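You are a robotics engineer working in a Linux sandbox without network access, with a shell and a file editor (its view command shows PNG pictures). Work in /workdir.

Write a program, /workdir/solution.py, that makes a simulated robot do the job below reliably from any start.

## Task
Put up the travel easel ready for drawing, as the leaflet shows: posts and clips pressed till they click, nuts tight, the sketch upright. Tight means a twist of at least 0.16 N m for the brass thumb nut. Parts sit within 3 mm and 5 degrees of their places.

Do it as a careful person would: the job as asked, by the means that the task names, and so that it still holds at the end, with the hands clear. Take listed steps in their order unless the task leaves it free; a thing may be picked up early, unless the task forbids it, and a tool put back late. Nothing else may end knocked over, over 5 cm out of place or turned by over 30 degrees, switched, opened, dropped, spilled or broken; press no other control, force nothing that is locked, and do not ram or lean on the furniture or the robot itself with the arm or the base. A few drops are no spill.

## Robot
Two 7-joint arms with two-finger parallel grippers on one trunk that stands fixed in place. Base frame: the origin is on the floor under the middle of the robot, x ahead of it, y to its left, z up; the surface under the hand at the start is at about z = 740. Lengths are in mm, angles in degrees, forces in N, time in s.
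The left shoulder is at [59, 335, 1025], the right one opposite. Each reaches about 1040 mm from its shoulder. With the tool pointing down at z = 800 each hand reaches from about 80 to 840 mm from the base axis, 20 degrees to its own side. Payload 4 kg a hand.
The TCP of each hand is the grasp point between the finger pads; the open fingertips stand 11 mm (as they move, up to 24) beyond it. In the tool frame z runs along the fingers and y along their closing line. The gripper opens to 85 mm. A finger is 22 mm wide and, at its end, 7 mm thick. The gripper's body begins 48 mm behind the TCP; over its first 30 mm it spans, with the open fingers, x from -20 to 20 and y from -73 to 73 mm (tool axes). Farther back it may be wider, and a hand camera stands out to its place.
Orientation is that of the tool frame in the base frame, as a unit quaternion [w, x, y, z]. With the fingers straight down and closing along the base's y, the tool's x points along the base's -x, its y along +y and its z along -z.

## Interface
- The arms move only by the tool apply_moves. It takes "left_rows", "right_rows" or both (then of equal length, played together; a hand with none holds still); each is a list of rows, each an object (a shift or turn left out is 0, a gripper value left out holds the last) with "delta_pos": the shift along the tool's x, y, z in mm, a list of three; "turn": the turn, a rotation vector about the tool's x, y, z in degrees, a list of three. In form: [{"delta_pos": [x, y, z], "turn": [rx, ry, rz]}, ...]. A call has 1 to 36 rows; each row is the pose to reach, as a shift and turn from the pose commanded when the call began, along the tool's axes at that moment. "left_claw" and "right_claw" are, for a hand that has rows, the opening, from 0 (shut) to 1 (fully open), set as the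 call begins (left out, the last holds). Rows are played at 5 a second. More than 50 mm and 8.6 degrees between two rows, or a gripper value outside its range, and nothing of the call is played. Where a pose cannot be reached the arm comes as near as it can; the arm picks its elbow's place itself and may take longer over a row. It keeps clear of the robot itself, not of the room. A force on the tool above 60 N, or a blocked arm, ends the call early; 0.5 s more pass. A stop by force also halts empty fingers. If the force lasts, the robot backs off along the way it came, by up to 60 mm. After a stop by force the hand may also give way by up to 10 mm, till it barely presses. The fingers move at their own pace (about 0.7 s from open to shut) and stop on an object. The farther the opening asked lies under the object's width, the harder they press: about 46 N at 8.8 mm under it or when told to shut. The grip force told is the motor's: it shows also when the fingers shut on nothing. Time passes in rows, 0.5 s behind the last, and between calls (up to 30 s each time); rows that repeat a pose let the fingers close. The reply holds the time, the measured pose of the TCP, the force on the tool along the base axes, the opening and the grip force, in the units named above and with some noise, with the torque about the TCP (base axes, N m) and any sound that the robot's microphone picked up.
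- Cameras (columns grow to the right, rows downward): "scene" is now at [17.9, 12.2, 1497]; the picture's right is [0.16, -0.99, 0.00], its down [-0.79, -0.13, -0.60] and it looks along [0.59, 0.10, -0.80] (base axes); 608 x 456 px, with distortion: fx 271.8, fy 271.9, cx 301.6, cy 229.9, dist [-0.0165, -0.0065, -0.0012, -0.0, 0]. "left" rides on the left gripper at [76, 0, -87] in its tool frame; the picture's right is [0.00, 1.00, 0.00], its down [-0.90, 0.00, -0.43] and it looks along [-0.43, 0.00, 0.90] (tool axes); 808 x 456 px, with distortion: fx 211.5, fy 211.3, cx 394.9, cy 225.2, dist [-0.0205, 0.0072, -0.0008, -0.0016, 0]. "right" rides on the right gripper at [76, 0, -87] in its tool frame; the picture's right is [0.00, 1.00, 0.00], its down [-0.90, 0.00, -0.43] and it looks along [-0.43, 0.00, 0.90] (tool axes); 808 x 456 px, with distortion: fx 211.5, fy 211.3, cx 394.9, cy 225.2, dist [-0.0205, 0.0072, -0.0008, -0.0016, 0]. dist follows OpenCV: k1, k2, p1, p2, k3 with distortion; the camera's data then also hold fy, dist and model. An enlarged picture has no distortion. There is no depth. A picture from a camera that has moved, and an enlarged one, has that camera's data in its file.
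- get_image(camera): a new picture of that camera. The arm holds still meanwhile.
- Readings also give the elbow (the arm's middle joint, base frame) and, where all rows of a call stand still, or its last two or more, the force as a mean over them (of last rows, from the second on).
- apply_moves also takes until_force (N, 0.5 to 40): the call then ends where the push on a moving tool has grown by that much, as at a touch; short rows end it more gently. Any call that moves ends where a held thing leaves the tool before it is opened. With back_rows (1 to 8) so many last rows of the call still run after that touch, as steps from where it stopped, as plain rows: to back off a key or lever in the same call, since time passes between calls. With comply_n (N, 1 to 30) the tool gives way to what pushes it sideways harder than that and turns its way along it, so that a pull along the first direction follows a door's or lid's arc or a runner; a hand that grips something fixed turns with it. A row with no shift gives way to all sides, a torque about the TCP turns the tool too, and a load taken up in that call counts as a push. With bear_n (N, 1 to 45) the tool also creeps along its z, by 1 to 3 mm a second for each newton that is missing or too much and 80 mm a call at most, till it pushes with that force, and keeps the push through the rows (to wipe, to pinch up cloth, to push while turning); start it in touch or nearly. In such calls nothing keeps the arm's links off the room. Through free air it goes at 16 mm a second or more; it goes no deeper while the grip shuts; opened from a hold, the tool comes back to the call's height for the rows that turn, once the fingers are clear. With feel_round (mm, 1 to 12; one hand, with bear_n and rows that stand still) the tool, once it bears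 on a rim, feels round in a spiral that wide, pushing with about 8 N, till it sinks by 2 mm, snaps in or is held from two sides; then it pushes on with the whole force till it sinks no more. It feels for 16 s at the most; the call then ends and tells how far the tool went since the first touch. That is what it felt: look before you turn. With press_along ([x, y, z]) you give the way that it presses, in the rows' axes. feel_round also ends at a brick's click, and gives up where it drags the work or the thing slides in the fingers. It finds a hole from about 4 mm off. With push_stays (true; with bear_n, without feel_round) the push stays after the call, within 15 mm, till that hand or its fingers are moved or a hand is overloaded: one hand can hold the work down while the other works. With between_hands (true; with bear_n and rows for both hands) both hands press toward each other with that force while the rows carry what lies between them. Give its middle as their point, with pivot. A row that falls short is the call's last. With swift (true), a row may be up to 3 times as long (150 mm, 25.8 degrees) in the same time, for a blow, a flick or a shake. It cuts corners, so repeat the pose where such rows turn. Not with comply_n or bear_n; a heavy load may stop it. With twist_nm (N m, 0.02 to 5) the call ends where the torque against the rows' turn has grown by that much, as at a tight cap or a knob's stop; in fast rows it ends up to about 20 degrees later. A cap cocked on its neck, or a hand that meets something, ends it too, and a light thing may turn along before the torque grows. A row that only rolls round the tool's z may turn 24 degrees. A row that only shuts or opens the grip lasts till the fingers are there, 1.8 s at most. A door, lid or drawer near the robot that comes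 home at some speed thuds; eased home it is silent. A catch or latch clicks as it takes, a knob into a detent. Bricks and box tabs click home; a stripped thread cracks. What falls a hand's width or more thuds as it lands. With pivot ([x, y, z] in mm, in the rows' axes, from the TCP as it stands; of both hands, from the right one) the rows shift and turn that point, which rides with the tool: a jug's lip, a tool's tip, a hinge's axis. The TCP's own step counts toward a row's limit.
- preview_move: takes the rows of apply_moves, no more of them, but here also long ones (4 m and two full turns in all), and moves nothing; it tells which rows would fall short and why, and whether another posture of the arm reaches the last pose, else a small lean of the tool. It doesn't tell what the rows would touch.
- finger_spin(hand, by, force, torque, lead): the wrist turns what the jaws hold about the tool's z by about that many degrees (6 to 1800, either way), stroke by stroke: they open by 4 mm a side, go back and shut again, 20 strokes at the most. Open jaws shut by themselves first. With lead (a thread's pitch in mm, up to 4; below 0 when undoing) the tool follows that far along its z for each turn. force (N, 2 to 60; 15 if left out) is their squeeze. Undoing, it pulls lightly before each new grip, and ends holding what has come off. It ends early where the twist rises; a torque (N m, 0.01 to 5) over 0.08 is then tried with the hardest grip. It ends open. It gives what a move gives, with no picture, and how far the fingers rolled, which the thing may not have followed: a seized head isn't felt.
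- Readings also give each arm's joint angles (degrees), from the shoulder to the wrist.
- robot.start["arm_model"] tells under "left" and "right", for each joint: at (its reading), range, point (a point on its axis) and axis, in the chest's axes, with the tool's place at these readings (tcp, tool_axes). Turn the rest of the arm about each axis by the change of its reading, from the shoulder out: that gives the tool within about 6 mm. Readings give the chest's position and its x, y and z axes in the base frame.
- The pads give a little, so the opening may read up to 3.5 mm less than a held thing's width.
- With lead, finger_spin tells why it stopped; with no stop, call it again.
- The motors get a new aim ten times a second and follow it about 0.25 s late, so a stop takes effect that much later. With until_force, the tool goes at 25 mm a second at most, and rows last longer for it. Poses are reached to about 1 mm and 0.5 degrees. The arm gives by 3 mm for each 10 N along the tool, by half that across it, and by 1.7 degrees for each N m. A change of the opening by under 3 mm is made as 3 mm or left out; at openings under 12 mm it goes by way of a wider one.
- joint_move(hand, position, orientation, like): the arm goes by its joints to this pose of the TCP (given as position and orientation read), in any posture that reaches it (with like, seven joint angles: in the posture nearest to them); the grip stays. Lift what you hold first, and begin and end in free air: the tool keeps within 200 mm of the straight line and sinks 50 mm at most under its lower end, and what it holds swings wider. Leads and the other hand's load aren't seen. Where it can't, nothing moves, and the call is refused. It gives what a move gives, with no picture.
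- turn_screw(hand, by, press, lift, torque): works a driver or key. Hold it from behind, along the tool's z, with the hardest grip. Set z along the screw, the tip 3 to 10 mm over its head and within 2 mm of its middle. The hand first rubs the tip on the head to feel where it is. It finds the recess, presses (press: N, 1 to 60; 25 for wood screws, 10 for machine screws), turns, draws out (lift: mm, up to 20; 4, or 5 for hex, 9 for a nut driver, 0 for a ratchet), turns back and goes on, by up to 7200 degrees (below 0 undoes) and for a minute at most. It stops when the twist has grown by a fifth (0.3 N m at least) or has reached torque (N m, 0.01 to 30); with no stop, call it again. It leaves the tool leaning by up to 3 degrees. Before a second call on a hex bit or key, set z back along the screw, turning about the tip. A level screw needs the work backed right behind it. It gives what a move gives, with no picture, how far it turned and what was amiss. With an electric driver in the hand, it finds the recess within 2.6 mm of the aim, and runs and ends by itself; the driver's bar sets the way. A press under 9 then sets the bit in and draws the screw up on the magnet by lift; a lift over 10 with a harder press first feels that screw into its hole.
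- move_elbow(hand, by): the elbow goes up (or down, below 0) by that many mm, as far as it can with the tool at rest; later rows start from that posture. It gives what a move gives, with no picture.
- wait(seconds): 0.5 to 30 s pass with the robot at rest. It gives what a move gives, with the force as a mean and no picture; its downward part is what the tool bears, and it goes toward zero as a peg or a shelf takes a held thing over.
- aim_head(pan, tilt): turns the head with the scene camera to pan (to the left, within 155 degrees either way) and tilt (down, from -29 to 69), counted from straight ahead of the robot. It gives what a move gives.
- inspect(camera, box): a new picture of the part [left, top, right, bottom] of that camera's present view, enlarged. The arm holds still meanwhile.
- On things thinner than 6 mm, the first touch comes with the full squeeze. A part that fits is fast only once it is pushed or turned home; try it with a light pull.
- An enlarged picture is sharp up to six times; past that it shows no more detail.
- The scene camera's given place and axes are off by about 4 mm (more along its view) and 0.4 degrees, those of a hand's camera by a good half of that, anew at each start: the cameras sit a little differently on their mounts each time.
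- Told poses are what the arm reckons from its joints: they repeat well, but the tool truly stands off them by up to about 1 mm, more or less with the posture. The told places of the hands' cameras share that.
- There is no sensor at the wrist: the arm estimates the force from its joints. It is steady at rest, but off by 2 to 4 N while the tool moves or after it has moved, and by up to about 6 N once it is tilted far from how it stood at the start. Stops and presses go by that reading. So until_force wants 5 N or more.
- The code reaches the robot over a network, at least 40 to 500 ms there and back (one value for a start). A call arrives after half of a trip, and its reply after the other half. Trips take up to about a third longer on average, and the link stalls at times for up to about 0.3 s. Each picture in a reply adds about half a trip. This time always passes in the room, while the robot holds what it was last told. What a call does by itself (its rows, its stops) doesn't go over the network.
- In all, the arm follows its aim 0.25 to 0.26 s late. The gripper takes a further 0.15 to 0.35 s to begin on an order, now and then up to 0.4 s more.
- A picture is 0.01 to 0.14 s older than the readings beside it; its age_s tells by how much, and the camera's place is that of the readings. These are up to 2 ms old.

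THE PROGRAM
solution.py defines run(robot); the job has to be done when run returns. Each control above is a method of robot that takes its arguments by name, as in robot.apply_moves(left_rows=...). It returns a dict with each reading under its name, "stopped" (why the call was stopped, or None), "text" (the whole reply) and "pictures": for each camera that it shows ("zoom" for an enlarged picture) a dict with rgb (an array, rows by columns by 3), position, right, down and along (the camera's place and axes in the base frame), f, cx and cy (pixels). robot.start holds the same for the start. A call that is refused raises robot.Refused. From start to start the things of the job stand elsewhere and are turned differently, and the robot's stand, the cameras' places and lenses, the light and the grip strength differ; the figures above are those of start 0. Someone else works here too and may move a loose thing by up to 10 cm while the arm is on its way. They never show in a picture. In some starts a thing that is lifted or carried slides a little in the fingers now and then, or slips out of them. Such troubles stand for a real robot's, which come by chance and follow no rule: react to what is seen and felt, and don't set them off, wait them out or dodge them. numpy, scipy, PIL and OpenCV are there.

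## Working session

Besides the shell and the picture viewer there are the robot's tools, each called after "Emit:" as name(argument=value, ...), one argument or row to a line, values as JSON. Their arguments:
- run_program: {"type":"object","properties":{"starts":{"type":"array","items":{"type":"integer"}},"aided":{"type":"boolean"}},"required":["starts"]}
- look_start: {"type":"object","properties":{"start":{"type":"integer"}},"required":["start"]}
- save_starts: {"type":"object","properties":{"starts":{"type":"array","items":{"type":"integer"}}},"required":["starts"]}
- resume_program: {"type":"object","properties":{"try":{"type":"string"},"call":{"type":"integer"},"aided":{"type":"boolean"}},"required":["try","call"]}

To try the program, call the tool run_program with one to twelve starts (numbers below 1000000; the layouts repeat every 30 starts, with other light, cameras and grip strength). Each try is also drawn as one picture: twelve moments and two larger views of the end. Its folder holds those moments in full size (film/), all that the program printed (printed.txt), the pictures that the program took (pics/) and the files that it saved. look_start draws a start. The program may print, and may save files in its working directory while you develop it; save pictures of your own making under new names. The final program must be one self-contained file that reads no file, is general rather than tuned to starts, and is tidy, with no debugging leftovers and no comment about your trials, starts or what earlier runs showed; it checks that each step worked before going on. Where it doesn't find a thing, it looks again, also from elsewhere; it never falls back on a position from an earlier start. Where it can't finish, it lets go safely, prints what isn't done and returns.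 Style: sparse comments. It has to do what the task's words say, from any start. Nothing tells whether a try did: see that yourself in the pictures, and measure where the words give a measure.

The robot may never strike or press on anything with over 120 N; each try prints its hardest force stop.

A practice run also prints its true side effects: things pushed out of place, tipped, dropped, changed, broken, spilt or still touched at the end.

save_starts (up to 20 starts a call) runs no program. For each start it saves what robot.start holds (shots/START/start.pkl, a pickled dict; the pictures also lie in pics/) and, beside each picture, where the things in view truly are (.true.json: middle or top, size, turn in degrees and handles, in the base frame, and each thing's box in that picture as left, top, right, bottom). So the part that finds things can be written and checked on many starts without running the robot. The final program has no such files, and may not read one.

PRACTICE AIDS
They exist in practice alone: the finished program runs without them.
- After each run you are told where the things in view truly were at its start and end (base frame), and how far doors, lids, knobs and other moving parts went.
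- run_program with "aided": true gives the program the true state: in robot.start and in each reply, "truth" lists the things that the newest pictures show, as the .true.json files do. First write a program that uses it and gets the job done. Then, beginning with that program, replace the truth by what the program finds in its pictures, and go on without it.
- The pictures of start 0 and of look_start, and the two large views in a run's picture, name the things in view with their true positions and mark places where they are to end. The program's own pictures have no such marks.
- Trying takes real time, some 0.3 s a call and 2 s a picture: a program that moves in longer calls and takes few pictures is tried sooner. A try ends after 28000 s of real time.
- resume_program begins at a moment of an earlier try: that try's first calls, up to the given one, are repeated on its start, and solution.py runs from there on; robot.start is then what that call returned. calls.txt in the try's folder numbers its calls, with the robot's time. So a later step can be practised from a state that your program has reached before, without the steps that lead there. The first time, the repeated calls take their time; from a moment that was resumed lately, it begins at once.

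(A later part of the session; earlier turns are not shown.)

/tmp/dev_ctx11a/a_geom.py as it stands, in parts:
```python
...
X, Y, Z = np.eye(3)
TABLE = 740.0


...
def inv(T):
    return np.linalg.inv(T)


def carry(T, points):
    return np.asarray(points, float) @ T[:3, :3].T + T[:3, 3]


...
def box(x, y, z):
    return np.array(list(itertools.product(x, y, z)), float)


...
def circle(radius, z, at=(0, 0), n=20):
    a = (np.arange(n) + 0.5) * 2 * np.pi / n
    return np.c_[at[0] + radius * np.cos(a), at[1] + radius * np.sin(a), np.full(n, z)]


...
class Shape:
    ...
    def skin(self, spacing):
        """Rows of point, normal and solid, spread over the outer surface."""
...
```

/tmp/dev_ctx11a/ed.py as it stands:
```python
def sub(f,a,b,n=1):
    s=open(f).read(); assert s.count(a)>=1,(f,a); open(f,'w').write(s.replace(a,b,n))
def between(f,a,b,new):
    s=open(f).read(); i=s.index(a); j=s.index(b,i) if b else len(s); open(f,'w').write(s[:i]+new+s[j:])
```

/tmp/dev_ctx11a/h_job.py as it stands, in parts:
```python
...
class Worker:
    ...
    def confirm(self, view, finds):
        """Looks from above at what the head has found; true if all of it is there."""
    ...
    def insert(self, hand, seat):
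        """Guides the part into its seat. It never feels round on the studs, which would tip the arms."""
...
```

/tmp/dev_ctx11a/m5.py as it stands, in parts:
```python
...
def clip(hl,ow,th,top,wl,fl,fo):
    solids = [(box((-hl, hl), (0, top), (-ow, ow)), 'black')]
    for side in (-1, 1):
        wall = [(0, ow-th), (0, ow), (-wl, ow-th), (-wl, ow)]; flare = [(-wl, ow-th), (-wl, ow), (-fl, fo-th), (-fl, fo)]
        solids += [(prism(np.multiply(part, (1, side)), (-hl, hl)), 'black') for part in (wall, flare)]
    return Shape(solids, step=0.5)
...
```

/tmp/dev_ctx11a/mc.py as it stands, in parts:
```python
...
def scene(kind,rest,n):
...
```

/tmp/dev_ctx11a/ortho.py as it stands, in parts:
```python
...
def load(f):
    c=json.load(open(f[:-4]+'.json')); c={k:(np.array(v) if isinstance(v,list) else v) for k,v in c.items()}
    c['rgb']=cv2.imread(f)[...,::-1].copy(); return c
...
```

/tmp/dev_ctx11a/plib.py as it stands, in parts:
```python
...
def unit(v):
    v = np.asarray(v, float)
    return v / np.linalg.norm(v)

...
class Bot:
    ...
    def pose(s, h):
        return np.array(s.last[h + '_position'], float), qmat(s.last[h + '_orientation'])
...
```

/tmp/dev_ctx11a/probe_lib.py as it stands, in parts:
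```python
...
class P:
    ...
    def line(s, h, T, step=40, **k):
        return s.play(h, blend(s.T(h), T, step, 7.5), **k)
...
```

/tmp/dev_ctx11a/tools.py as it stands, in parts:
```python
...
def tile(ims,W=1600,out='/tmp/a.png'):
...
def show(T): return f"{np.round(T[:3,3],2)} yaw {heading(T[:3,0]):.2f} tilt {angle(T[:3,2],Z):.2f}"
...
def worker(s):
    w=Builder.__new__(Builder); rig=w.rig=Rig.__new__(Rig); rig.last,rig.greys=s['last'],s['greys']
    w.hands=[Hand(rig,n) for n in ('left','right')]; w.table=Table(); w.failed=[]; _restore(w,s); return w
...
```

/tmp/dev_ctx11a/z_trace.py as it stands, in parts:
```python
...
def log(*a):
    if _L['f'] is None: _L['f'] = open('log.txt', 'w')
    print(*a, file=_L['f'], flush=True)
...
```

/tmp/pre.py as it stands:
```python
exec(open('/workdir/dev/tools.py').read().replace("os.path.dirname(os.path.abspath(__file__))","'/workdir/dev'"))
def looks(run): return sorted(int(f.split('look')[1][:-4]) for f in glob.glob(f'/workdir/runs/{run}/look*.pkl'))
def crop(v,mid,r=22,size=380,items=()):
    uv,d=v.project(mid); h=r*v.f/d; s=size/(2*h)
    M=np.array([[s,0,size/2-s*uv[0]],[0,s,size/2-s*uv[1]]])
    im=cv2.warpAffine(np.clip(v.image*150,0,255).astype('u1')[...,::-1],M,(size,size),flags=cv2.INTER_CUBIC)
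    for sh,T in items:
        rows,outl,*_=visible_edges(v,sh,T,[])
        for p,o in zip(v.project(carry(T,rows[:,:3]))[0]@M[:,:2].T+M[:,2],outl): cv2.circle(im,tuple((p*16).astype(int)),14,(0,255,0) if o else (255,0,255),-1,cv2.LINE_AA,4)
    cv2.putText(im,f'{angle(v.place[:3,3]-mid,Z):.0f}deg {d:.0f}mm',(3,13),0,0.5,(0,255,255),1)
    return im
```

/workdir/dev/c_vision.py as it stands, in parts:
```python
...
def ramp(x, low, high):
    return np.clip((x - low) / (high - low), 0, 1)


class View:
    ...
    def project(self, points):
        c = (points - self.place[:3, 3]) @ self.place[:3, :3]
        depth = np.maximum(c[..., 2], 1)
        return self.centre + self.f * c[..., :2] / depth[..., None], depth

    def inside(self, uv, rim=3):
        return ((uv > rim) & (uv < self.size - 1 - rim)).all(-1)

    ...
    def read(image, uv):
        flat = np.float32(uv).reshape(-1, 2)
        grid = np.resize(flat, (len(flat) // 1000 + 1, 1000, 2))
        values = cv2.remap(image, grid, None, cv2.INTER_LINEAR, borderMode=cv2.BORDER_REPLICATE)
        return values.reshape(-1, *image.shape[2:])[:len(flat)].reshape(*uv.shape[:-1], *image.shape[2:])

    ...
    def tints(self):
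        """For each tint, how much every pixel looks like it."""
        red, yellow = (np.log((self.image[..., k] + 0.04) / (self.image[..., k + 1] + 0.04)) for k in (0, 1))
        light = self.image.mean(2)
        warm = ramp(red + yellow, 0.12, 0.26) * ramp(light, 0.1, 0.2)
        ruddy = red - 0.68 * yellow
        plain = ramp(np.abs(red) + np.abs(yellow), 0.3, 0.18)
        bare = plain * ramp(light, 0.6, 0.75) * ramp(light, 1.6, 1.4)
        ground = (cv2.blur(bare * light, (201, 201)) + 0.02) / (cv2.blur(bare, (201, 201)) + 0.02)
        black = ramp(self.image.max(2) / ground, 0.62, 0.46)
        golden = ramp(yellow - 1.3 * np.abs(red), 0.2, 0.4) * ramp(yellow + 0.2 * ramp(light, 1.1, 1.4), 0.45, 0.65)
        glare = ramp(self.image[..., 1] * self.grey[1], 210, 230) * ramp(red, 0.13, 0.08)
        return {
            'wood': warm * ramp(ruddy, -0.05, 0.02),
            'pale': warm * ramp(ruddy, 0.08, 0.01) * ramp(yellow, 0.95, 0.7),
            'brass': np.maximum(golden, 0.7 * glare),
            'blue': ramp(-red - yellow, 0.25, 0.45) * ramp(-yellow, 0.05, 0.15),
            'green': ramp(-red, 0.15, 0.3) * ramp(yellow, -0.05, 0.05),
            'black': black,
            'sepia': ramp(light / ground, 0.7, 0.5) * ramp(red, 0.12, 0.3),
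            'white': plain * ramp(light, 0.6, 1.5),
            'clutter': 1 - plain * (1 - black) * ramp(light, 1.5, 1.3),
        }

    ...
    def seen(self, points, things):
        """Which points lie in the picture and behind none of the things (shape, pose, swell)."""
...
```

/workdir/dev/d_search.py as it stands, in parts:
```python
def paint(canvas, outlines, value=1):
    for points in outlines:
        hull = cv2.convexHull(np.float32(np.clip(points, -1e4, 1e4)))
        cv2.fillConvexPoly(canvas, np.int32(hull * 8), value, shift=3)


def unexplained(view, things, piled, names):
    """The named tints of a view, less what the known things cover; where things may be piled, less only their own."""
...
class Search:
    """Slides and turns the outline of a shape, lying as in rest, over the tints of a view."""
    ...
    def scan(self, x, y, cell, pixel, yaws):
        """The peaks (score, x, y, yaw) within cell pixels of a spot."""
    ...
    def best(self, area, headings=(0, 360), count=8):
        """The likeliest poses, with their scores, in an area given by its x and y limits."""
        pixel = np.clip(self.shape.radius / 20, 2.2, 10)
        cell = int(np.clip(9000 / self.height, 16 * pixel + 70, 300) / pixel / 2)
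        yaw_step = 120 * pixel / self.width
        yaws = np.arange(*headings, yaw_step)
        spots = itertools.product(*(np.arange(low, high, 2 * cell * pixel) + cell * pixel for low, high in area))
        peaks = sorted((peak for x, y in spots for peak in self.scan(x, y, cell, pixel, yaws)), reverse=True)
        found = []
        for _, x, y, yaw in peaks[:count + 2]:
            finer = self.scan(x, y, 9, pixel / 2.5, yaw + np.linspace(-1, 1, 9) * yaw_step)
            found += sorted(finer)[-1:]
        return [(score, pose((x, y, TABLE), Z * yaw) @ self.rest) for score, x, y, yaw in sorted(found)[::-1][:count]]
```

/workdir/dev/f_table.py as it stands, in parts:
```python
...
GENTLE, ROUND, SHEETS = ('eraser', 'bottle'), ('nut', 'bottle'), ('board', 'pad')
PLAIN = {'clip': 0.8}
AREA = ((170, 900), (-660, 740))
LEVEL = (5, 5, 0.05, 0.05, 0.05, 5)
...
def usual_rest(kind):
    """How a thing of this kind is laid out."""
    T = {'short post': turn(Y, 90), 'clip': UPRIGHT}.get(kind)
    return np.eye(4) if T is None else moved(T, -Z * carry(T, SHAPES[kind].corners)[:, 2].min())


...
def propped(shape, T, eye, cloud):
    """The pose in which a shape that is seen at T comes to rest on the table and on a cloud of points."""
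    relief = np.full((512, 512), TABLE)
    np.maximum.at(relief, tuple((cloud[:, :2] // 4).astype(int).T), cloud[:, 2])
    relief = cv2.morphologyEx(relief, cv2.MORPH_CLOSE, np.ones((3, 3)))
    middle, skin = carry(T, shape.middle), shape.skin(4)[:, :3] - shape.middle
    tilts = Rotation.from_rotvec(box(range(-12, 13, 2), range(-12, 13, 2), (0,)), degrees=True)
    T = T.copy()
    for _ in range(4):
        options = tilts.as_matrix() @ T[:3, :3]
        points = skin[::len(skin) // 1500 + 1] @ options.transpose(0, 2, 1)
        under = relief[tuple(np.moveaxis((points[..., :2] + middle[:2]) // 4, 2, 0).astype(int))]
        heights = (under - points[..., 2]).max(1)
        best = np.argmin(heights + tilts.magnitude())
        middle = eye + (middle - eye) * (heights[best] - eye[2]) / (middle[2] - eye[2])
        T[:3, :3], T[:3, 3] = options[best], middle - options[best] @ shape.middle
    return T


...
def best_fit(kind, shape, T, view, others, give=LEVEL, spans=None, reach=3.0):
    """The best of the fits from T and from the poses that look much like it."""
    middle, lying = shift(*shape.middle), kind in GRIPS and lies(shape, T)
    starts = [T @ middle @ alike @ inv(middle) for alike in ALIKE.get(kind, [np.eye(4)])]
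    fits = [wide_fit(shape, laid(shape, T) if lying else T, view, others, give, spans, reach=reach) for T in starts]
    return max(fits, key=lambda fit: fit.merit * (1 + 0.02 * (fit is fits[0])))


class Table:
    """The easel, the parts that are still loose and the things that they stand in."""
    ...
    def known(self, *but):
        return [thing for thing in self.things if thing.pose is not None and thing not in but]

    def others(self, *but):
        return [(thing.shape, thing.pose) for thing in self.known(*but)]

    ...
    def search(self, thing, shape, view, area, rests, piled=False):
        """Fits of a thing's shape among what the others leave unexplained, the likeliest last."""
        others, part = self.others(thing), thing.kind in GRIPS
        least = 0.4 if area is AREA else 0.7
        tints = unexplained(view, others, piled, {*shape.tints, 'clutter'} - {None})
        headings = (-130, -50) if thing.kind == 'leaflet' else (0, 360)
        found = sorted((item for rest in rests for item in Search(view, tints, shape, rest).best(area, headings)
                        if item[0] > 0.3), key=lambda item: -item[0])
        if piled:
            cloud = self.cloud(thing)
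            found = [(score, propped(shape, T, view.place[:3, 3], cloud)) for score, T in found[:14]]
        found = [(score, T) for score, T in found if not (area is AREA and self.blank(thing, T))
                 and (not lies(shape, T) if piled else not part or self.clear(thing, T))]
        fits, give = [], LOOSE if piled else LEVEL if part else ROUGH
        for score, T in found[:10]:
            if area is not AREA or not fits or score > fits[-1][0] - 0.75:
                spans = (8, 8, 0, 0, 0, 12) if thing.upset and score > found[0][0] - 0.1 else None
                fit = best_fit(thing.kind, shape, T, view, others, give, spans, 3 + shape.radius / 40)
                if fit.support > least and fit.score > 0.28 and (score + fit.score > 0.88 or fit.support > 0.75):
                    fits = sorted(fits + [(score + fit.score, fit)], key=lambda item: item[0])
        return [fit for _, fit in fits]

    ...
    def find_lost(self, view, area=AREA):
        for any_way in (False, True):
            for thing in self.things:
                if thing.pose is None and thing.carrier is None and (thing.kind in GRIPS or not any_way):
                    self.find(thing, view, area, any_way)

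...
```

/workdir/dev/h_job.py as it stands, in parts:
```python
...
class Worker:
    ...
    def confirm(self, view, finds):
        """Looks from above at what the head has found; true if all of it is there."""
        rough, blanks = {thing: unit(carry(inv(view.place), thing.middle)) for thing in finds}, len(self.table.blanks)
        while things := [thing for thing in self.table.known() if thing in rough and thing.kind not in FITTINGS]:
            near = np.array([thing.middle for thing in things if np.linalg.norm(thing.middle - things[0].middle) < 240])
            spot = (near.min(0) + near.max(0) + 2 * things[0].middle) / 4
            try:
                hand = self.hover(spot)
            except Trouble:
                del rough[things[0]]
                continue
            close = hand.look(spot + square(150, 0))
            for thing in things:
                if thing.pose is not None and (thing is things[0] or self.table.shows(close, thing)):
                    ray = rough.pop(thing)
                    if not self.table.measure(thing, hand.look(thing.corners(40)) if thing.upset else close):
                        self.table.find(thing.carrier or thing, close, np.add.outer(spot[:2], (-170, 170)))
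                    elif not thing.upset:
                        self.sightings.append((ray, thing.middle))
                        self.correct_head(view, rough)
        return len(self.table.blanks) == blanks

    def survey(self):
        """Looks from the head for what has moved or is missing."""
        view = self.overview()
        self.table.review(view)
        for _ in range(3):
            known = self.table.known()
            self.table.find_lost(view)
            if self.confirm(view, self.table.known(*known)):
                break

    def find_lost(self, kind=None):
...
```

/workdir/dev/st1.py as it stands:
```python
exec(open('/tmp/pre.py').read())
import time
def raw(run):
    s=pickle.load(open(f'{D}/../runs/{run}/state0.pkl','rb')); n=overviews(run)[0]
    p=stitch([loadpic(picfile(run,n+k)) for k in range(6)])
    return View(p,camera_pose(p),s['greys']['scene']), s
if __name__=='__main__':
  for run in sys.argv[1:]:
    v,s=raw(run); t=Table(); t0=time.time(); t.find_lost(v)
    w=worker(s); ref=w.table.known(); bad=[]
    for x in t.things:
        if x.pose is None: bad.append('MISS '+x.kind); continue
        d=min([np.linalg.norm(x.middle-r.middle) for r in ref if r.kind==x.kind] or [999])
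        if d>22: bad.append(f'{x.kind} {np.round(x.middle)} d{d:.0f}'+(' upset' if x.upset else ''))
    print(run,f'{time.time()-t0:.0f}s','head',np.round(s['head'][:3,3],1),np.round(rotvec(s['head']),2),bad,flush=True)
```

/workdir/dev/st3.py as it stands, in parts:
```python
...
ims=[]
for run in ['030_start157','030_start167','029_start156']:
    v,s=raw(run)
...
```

View /tmp/a.png

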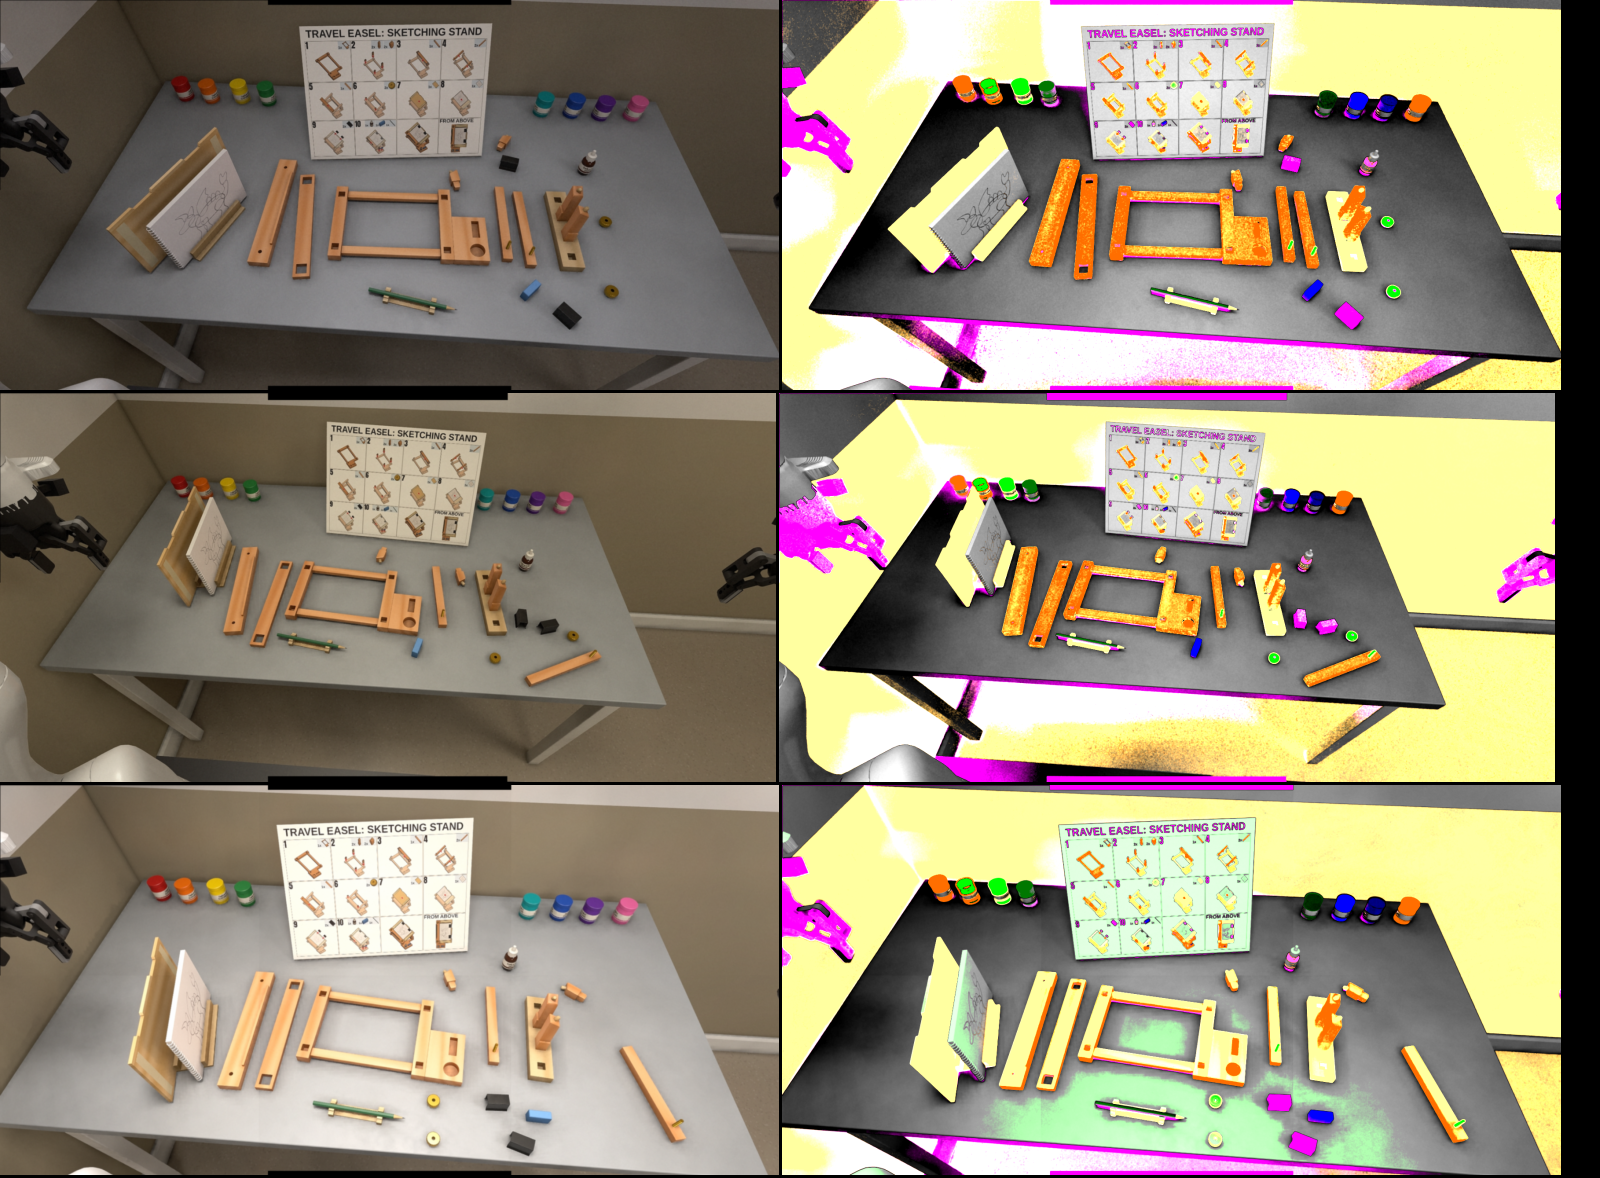

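```bash
cd /workdir/dev; cat > st4.py <<'EOF'
exec(open('st1.py').read().split("if __name__")[0])
runs=sorted(os.path.basename(os.path.dirname(f)) for f in glob.glob('../runs/0[23]*/state0.pkl') if os.path.basename(os.path.dirname(f))>='025')
S=collections.defaultdict(list)
for run in runs:
    try: v,s=raw(run)
    except Exception as e: print(run,e); continue
    w=worker(s); t=w.table
    def feats(uv):
        c=v.read(v.image,uv[v.inside(uv)]); r=np.log((c[:,0]+.04)/(c[:,1]+.04)); y=np.log((c[:,1]+.04)/(c[:,2]+.04))
        return np.c_[r,y,c.mean(1),c*v.grey]
    S['floor'].append(feats(v.project(box(range(120,190,10),range(-300,300,20),(TABLE,)))[0]))
    S['wall'].append(feats(v.project(box((1250,),list(range(-700,-400,20))+list(range(500,700,20)),range(760,900,20)))[0]))
    for x in t.known():
        if x.kind in ('board','holder','cradle','base','ledge','nut'):
            rows=x.shape.skin(4 if x.kind!='nut' else 2); P=carry(x.pose,rows[:,:3])
            ok=((unit(v.place[:3,3]-P)*(rows[:,3:6]@x.pose[:3,:3].T)).sum(1)>0.3)&v.seen(P,[(x.shape,x.pose,-.15)]+[(a,b,2) for a,b in t.others(x)])
            # keep interior points
            m=np.zeros(v.image.shape[:2],'u1'); paint(m,[v.project(carry(x.pose,c))[0] for c in x.shape.solids]); m=cv2.erode(m,np.ones((5,5)))
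            uv=v.project(P[ok])[0]; uv=uv[v.inside(uv)]; uv=uv[m[uv[:,1].astype(int),uv[:,0].astype(int)]>0]
            if len(uv): f=feats(uv); S[x.kind].append(f[::len(f)//100+1])
pickle.dump({k:np.vstack(x) for k,x in S.items()},open('/tmp/stats.pkl','wb')); print(len(runs))
EOF
python st4.py; cat > st5.py <<'EOF'
import pickle,numpy as np,cv2
S=pickle.load(open('/tmp/stats.pkl','rb')); ims=[]
for k,f in S.items():
    im=np.full((380,390,3),255,'u1')
    for a in np.arange(0,1.5,0.25): cv2.line(im,(int(a*260),0),(int(a*260),380),(200,200,200))
    for a in np.arange(0,2,0.5): cv2.line(im,(0,380-int(a*190)),(390,380-int(a*190)),(200,200,200))
    for r,y,l,R,G,B in f: cv2.circle(im,(int((r+y)*260),380-int(l*190)),1,(0,0,255) if R>248 else (0,0,0),-1)
    cv2.putText(im,k,(250,20),0,0.7,(255,0,0),2); ims.append(np.pad(im,((2,2),(2,2),(0,0))))
cv2.imwrite('/tmp/a.png',np.vstack([np.hstack(ims[:4]),np.hstack(ims[4:8])]))
EOF
python st5.py
```

```text
42
```

View /tmp/a.png

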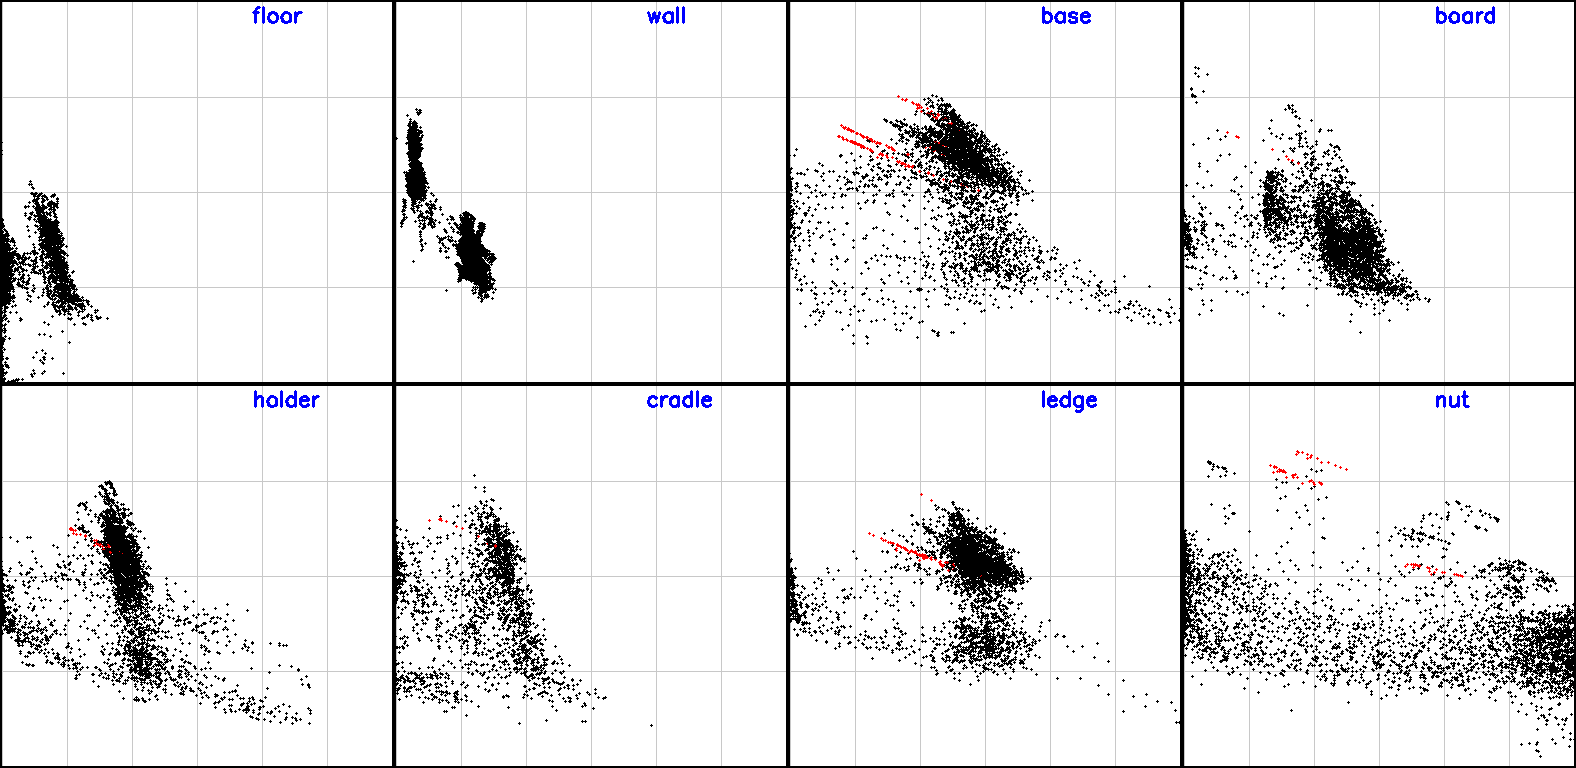

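```bash
cd /workdir/dev; cat > st6.py <<'EOF'
exec(open('st1.py').read().split("if __name__")[0])
ims=[]
for run,xy in [('029_start156',None),('025_start22',(325,-244)),('022_start15',None),('022_start25',None),('023_start4',None),('023_start5',None)]:
    try: v,s=raw(run)
    except Exception as e: print(run,repr(e)); continue
    im=np.clip(v.image*v.grey,0,255).astype('u1')[...,::-1]
    a=v.project(np.array([[520,150,740.],[200,-480,740.]]))[0].astype(int)
    sl=np.s_[a[0,1]:a[1,1],a[0,0]:a[1,0]]
    ims+=[cv2.resize(im[sl],None,fx=.8,fy=.8),cv2.resize((v.tints['brass'][sl][...,None]*np.ones(3)*255).astype('u1'),None,fx=.8,fy=.8)]
    print(run,v.grey)
tile(ims)
EOF
python st6.py
```

```text
029_start156 [184.78 178.77 172.54]
025_start22 [116.81 118.47 117.39]
022_start15 [153.45 148.07 145.69]
022_start25 [137.95 138.84 134.96]
023_start4 [117.34 121.99 125.17]
023_start5 [137.31 129.91 128.62]
```

View /tmp/a.png

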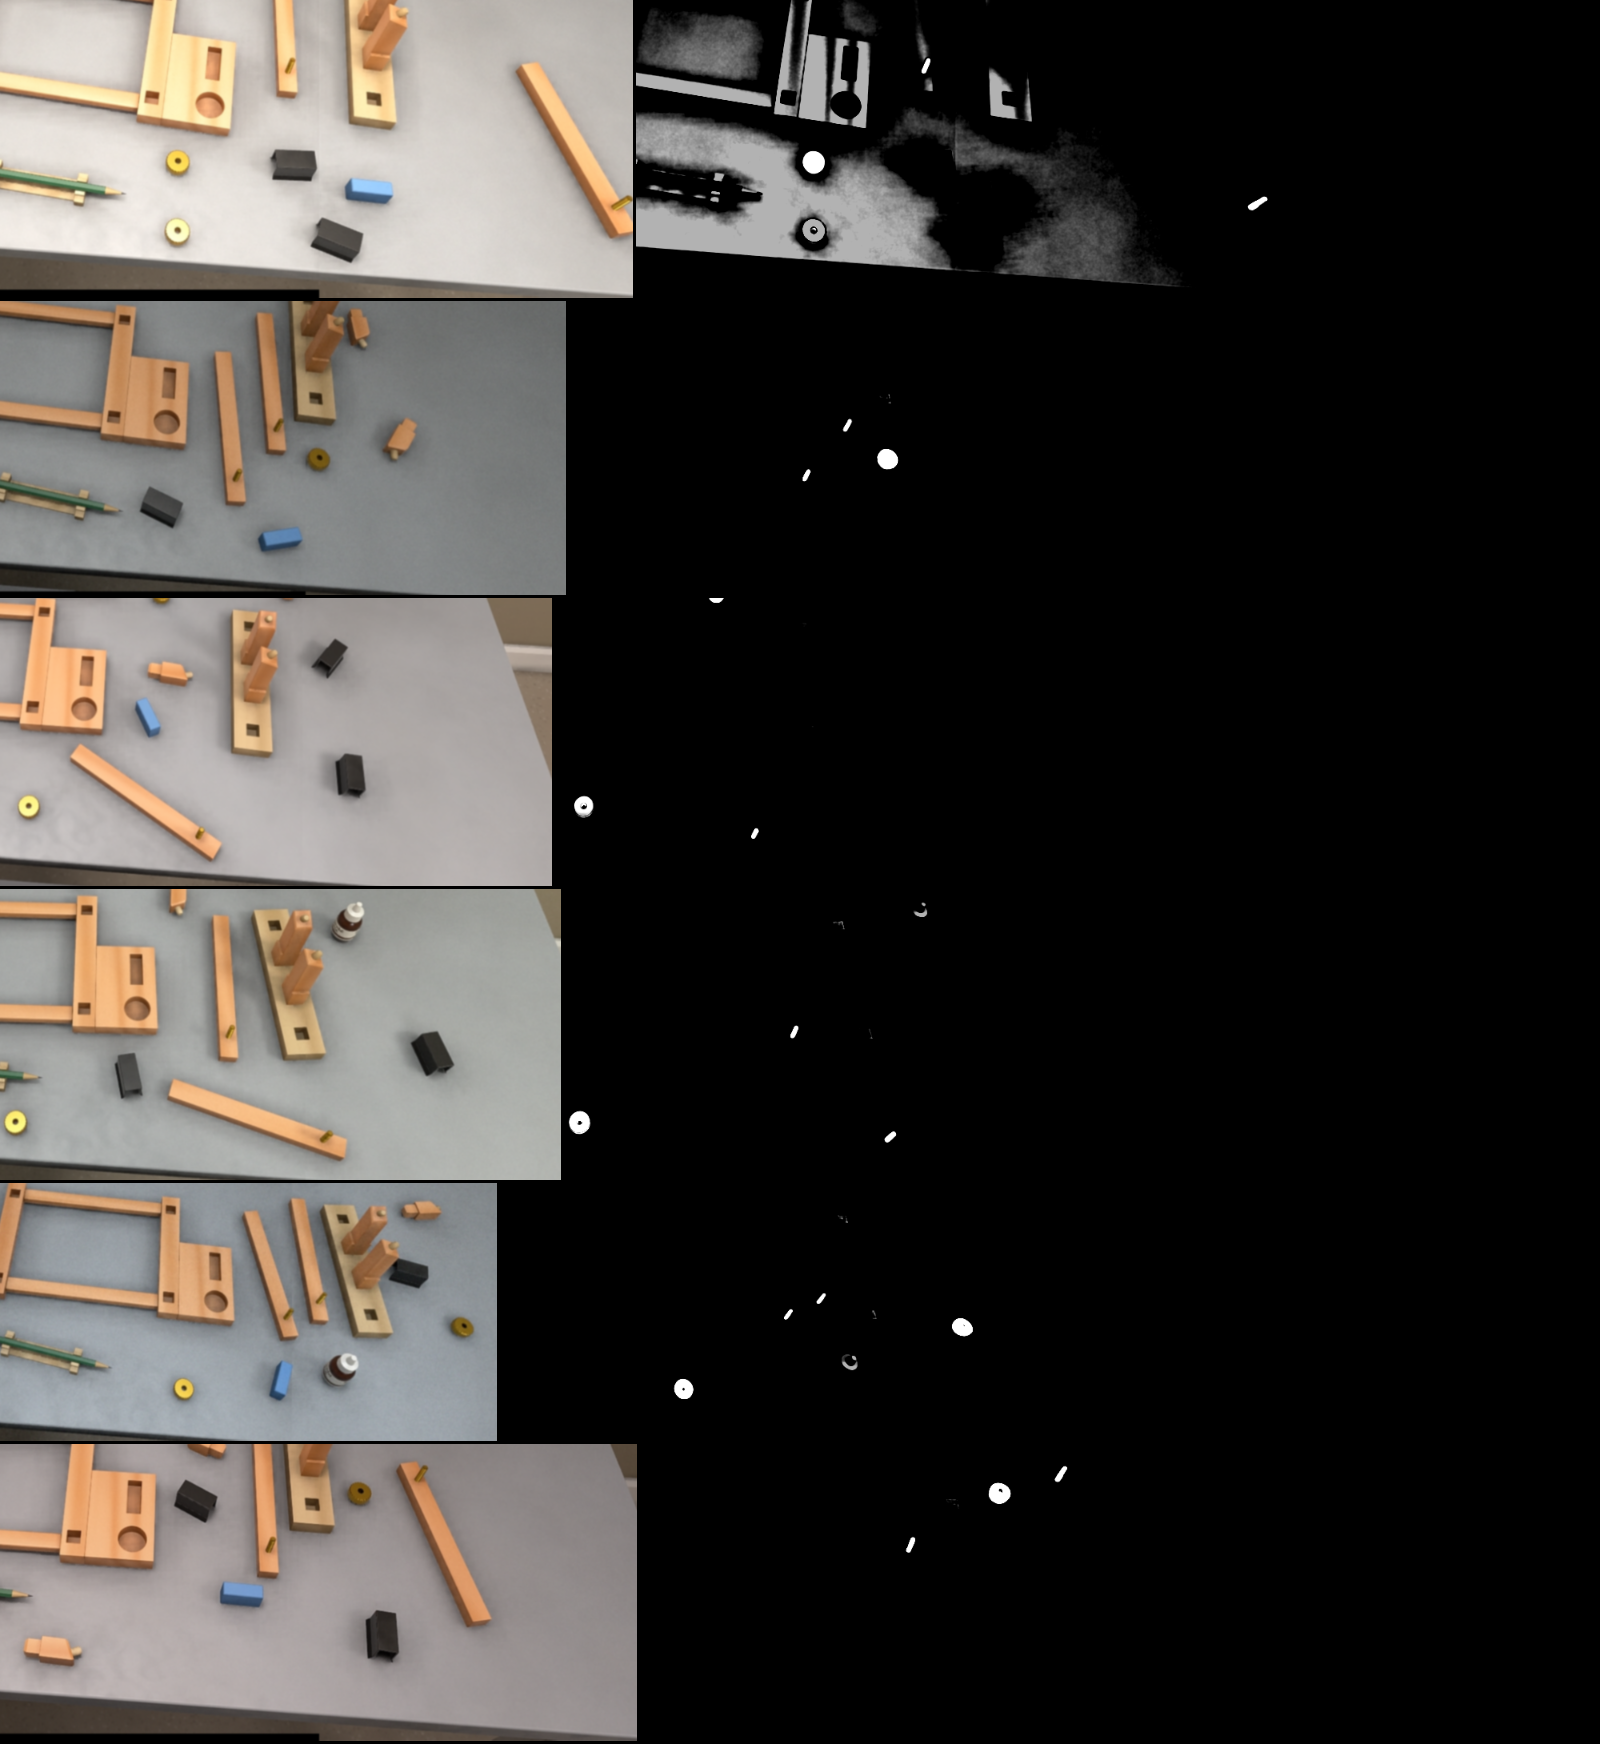

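```bash
cd /workdir/dev; cat ed.py; cat > /tmp/e1.py <<'EOF'
import sys; sys.path.insert(0,'/workdir/dev')
from ed import *
sub('c_vision.py',"warm = ramp(red + yellow, 0.12, 0.26) * ramp(light, 0.1, 0.2)","warm = ramp(red + yellow + 0.3 * np.minimum(light, 1), 0.43, 0.56) * ramp(light, 0.1, 0.2)")
sub('c_vision.py',"""        glare = ramp(self.image[..., 1] * self.grey[1], 210, 230) * ramp(red, 0.13, 0.08)
""","""        glare = ramp(self.image[..., 1] * self.grey[1], 210, 230) * ramp(red, 0.13, 0.08)
        glare *= np.maximum(ramp(yellow, 0.06, 0.16), ramp(light / ground, 1.15, 1.3))
""")
sub('c_vision.py',"'wood': warm * ramp(ruddy, -0.05, 0.02),","'wood': warm * np.maximum(ramp(ruddy, -0.05, 0.02), ramp(self.image[..., 0] * self.grey[0], 240, 252)),")
sub('f_table.py',"""                spans = (8, 8, 0, 0, 0, 12) if thing.upset and score > found[0][0] - 0.1 else None
""","""                spans = (8, 8, 0, 0, 0, 12) if thing.upset else (21, 21, 0, 0, 0, 8) if not part else None
                spans = spans if score > found[0][0] - 0.1 else None
""")
sub('h_job.py',"""        for _ in range(3):
            known = self.table.known()
            self.table.find_lost(view)
            if self.confirm(view, self.table.known(*known)):
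                break
""","""        for _ in range(4):
            known = self.table.known()
            self.table.find_lost(view)
            if not self.table.known(*known):
                break
            self.confirm(view, self.table.known(*known))
""")
sub('h_job.py',"""        \"\"\"Looks from above at what the head has found; true if all of it is there.\"\"\"
        rough, blanks = {thing: unit(carry(inv(view.place), thing.middle)) for thing in finds}, len(self.table.blanks)
""","""        \"\"\"Looks from above at what the head has found.\"\"\"
        rough = {thing: unit(carry(inv(view.place), thing.middle)) for thing in finds}
""")
sub('h_job.py',"""        return len(self.table.blanks) == blanks
""","")
EOF
python /tmp/e1.py; python st1.py 030_start157 030_start167 & python st1.py 029_start156 025_start26; wait
```

```text
def sub(f,a,b,n=1):
    s=open(f).read(); assert s.count(a)>=1,(f,a); open(f,'w').write(s.replace(a,b,n))
def between(f,a,b,new):
    s=open(f).read(); i=s.index(a); j=s.index(b,i) if b else len(s); open(f,'w').write(s[:i]+new+s[j:])
029_start156 37s head [-4.  -3.1  2. ] [ 0.04 -0.1  -0.17] ['nut [914. 556. 747.] d845']
030_start157 42s head [2.  0.8 3.2] [-0.43 -0.17  0.27] ['leaflet [838.  34. 871.] d999']
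025_start26 37s head [-1.7 -1.6 -2.3] [0.18 0.08 0.16] ['cradle [267.  61. 749.] d999', 'pencil [268.  61. 756.] d999']
030_start167 38s head [-0.9  2.  -6. ] [-0.24  0.09  0.1 ] ['rack [665. 528. 754.] d999', 'board [661. 556. 824.] d999', 'pad [667. 502. 820.] d999']
```

```bash
cd /workdir/dev; cat > st7.py <<'EOF'
exec(open('st1.py').read().split("if __name__")[0])
v,s=raw('029_start156'); t=Table(); w=worker(s)
for x in t.things[:0]: pass
t=w.table; thing=[x for x in t.things if x.pose is None][0]; shape=thing.shape
others=t.others(thing); tints=unexplained(v,others,False,{*shape.tints,'clutter'}-{None})
found=Search(v,tints,shape,usual_rest('nut')).best(AREA); ims=[]
for sc,T in found[:6]:
    f=best_fit('nut',shape,T,v,others,LEVEL,None,3+shape.radius/40)
    print(f'{sc:.2f}',show(T),f'| sup {f.support:.2f} tint {f.tint:.2f}')
    ims.append(crop(v,carry(T,shape.middle),30,260,[(shape,f.pose)]))
    uv=v.project(carry(T,(7,0,13)))[0].astype(int); print(v.image[uv[1],uv[0]]*v.grey)
tile(ims)
EOF
python st7.py
```

```text
0.44 [896.44 520.52 740.  ] yaw 156.61 tilt 0.00 | sup 0.45 tint 0.97
[204.34 163.92  14.62]
0.43 [911.84 557.92 740.  ] yaw -102.71 tilt 0.00 | sup 0.54 tint 1.00
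[231.22 189.83   8.31]
0.42 [886.32 540.76 740.  ] yaw -24.41 tilt 0.00 | sup 0.50 tint 0.98
[228.96 189.38  38.53]
0.42 [885.   539.44 740.  ] yaw 145.42 tilt 0.00 | sup 0.51 tint 0.97
[176.52 139.56  14.32]
0.40 [256.68 -61.6  740.  ] yaw -63.56 tilt 0.00 | sup 0.91 tint 0.34
[254.7  254.99 181.46]
0.40 [256.68 -61.6  740.  ] yaw -113.90 tilt 0.00 | sup 0.85 tint 0.35
[254.15 254.19 192.93]
```

View /tmp/a.png

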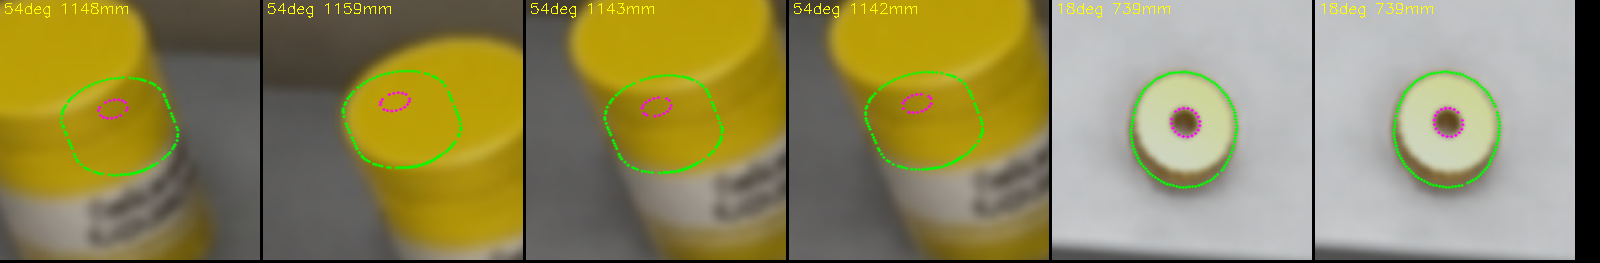

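```bash
cd /workdir/dev; python - <<'EOF'
import json,glob,numpy as np,collections
R=collections.defaultdict(list)
for f in glob.glob('../shots/*/pics/*scene.true.json')+glob.glob('../shots/*/*scene.true.json'):
    d=json.load(open(f)); d=d if isinstance(d,list) else d.get('things',d)
    for t in d:
        p=t.get('middle') or t.get('top'); R[t['name']].append(np.hypot(p[0],p[1]))
for k,v in R.items(): print(k,len(v),round(min(v)),round(max(v)))
EOF
cat > /tmp/e1.py <<'EOF'
import sys; sys.path.insert(0,'/workdir/dev')
from ed import *
sub('c_vision.py',"np.maximum(ramp(yellow, 0.06, 0.16), ramp(light / ground, 1.15, 1.3))","np.maximum(ramp(yellow, 0.04, 0.1), ramp(light / ground, 1.1, 1.22))")
sub('d_search.py',"""        peaks = sorted((peak for x, y in spots for peak in self.scan(x, y, cell, pixel, yaws)), reverse=True)
""","""        peaks = sorted((peak for x, y in spots for peak in self.scan(x, y, cell, pixel, yaws)
                        if np.hypot(*peak[1:3]) < REACH), reverse=True)
""")
sub('a_geom.py',"TABLE = 740.0\n","TABLE, REACH = 740.0, 930.0\n")
EOF
python /tmp/e1.py; python st7.py
```

```text
0.43 [256.68 -61.6  740.  ] yaw -63.56 tilt 0.00 | sup 0.84 tint 0.37
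[254.7  254.99 181.46]
0.43 [256.68 -61.6  740.  ] yaw -113.90 tilt 0.00 | sup 0.82 tint 0.37
[254.15 254.19 192.93]
0.19 [ 842.32 -151.36  740.  ] yaw 22.37 tilt 0.00 | sup 0.13 tint 0.30
[254.12 251.81 236.44]
0.18 [ 802.28 -147.4   740.  ] yaw 0.00 tilt 0.00 | sup 0.19 tint 0.30
[254.37 250.8  233.84]
0.18 [ 731.   -143.44  740.  ] yaw 22.37 tilt 0.00 | sup 0.39 tint 0.40
[254.69 250.7  233.96]
0.18 [ 775.88 -145.2   740.  ] yaw -16.78 tilt 0.00 | sup 0.29 tint 0.39
[253.87 250.57 234.81]Traceback (most recent call last):
  File "<stdin>", line 6, in <module>
TypeError: 'NoneType' object is not subscriptable
```

```bash
cd /workdir/dev; cat > /tmp/e1.py <<'EOF'
import sys; sys.path.insert(0,'/workdir/dev')
from ed import *
between('c_vision.py',"        glare = ramp(","        return {","""        glare = ramp(self.image[..., 1] * self.grey[1] + 30 * ramp(yellow, 0, 0.1), 238, 252) * ramp(red, 0.13, 0.08)
""")
EOF
python /tmp/e1.py; python st7.py | head -4
R=$(ls -d ../runs/0[23]*/state0.pkl | cut -d/ -f3 | awk '$1>="022"'); echo $R | wc -w
(python st1.py $(echo "$R" | awk 'NR%2==0') > /tmp/o1.txt 2>&1 &) ; (python st1.py $(echo "$R" | awk 'NR%2==1') > /tmp/o2.txt 2>&1 &) ; sleep 5; echo started
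```

```text
0.44 [256.68 -61.6  740.  ] yaw -63.56 tilt 0.00 | sup 0.86 tint 0.39
[254.7  254.99 181.46]
0.44 [256.68 -61.6  740.  ] yaw -113.90 tilt 0.00 | sup 0.83 tint 0.40
[254.15 254.19 192.93]
62
started
```

```bash
cd /workdir/dev; grep -h "check the .* arm" ../runs/0[23]*/log.txt | awk '{print $(NF-1)}' | sort | uniq -c | head -20; for k in "tall post" "short post" rail ledge nut board pad clip eraser bottle pencil; do echo -n "$k: "; grep -h "check the \(left \|right \)\?$k off [0-2]\." ../runs/02[6-9]*/log.txt ../runs/030*/log.txt | awk '{print $(NF-1)}' | sort | head -8 | tr '\n' ' '; echo; done
```

```text
      1 0.39
      1 0.57
      1 0.84
      1 0.89
      2 0.9
      1 0.91
      3 0.93
      3 0.95
     10 0.96
     11 0.97
     14 0.98
     23 0.99
     42 1.0
    112 arm
      2 right
tall post: 0.92 0.93 0.93 0.94 0.94 0.94 0.94 0.94 
short post: 0.68 0.73 0.76 0.76 0.76 0.76 0.76 0.77 
rail: 0.66 0.76 0.95 0.96 0.96 0.96 0.97 0.98 
ledge: 0.85 0.89 0.89 0.9 0.91 0.93 0.93 0.94 
nut: 0.81 0.81 0.83 0.84 0.87 0.87 0.88 0.89 
board: 0.67 0.68 0.68 0.7 0.72 0.72 0.73 0.74 
pad: 0.92 0.96 0.96 0.97 0.97 0.98 0.98 0.98 
clip: 0.85 0.89 0.91 0.91 0.92 0.92 0.93 0.93 
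eraser: 0.95 0.95 0.97 0.98 0.98 0.98 0.98 0.98 
bottle: 0.83 0.87 0.87 0.88 0.9 0.91 0.92 0.92 
pencil: 0.67 0.69 0.77 0.79 0.83 0.88 0.88 0.89 
```

```bash
cd /workdir/dev; awk '/=== step 5/{f=1} /=== step 6/{exit} f' ../runs/030_start159/log.txt | grep -v "preview_move\|apply_moves" | cut -c1-200; python - <<'EOF'
import glob,re,collections,numpy as np
R=collections.defaultdict(list)
for f in glob.glob('/workdir/runs/02[6-9]*/log.txt')+glob.glob('/workdir/runs/030*/log.txt'):
    L=open(f).read().splitlines(); k=None
    for i,l in enumerate(L):
        if l.startswith('=== step'): k=l.split(' call')[0].split()[-1]
        if l.startswith('> measure_load') and 'fits' in L[i+1]:
            R[k].append(max(float(x.split('/')[0]) for x in L[i+1].split()[1:]))
for k,v in R.items(): print(k,len(v),np.sort(v)[:10])
EOF
```

```text
=== step 5 the left arm call 235 real 1122
> put the left arm
> attempt the left arm 
   plan arm at [ 477. -482.  762.] up [  0   0 100] cost 0.2 0.4s [(0, 1, 'R', 0, 0.0, 0.2)]
   plan arm at [ 529. -251.  762.] up [  0   0 100] cost 0.2 0.4s [(0, 1, 'R', 0, 0.0, 0.2)]
> take right arm   
     fits 0.91/0.86 0.94/0.88
     took False 
   plan arm at [ 477. -482.  762.] up [  0   0 100] cost 0.3 0.3s [(0, 1, 'R', 0, 0.0, 0.3)]
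> take right arm   
     feel left 0.6
     fits 0.94/0.88 0.95/0.87
     took True [-0.1  0.1 27. ] r[ 126.9 -127.3    0.1]
> insert right the left arm
> aim right the left arm
> measure_load right 
     fits 0.92/0.90
     held [-0.4 -0.2 27.1] r[ 127.1 -127.4    0.2]
> measure_easel   
     fits 0.89/0.97 0.91/0.97 0.64/0.96 0.80/0.95 0.88/0.97 0.69/0.97
     easel [558.2  -2.5 739.9] r[ -0.    0.  -78.9]
     feel left 12.0
> let_go right
> check the left arm right
> measure_easel  
     fits 0.89/0.95 0.89/0.95 0.60/0.93 0.56/0.90 0.90/0.95 0.48/0.86
     easel [558.9  -2.4 739.4] r[  0.    0.1 -79. ]
     fits 0.89/0.95 0.89/0.95 0.60/0.93 0.56/0.90 0.90/0.95 0.48/0.86 0.57/0.86
     check the left arm off 0.6 [ 0.1  0.4  0.4  0.3 -0.  -0.1] 0.57 0.86
post 130 [0.34 0.42 0.44 0.78 0.79 0.82 0.84 0.84 0.86 0.86]
rail 26 [0.91 0.92 0.93 0.93 0.94 0.94 0.94 0.95 0.95 0.96]
arm 51 [0.89 0.9  0.91 0.91 0.92 0.92 0.93 0.93 0.94 0.94]
ledge 28 [0.93 0.93 0.95 0.97 0.97 0.97 0.97 0.97 0.98 0.98]
nut 67 [0.88 0.88 0.89 0.9  0.9  0.91 0.91 0.91 0.91 0.91]
board 26 [0.73 0.73 0.75 0.77 0.77 0.77 0.78 0.78 0.78 0.79]
pad 21 [1. 1. 1. 1. 1. 1. 1. 1. 1. 1.]
clip 116 [0.89 0.9  0.91 0.93 0.95 0.95 0.95 0.96 0.96 0.96]
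eraser 21 [1. 1. 1. 1. 1. 1. 1. 1. 1. 1.]
bottle 20 [0.9  0.92 0.93 0.93 0.93 0.93 0.93 0.93 0.94 0.95]
pencil 33 [0.78 0.89 0.9  0.9  0.9  0.91 0.91 0.93 0.94 0.95]
None 172 [0.66 0.68 0.72 0.74 0.74 0.75 0.78 0.8  0.8  0.82]
```

```bash
cd /workdir/dev; sed -i "s/^PLAIN = {'clip': 0.8}/PLAIN = {'clip': 0.8, 'arm': 0.75}/" f_table.py; grep -H "slipped out" ../runs/0[123]*/printed.txt | sed 's/..\/runs\///; s/\/printed.txt//' | awk -F: '{print $2}' | sed 's/the //; s/left //; s/right //' | sort | uniq -c; grep -H "\(pad\|board\) slipped out" ../runs/0[123]*/printed.txt; cat /tmp/o1.txt /tmp/o2.txt
```

```text
      5 arm
      2 board
     10 bottle
     12 clip
      7 eraser
      1 ledge
      1 ledge #1224 [604 364 753] up[ 0  0 10] ok ['CRASH', 'OpenCV(4.12.0) /io/opencv/mo', ' slipped out']
      1 ledge #43 [583 239 753] up[ 0  0 10] ok [' slipped out', 'CRASH', 'OpenCV(4.12.0) /io/opencv/mo']
      4 nut
      1 nut #380 [ 737 -242  747] up[ 0  0 10] ok [' did not come between finger', ' slipped out']
      4 pad
      6 pencil
      2 short post
../runs/024_start12/printed.txt:the pad: the pad slipped out
../runs/024_start14/printed.txt:the board: the board slipped out
../runs/024_start16/printed.txt:the pad: the pad slipped out
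../runs/025_start23/printed.txt:the board: the board slipped out
../runs/028_start124/printed.txt:the pad: the pad slipped out
../runs/030_start160/printed.txt:the pad: the pad slipped out
022_start19 32s head [ 1.9 -3.2  3.1] [-0.03 -0.03  0.2 ] ['bottle [622. -84. 776.] d999']
022_start15 33s head [ 1.6 -0.9 -3.6] [-0.15  0.23 -0.12] ['nut [240.  77. 746.] d332']
```

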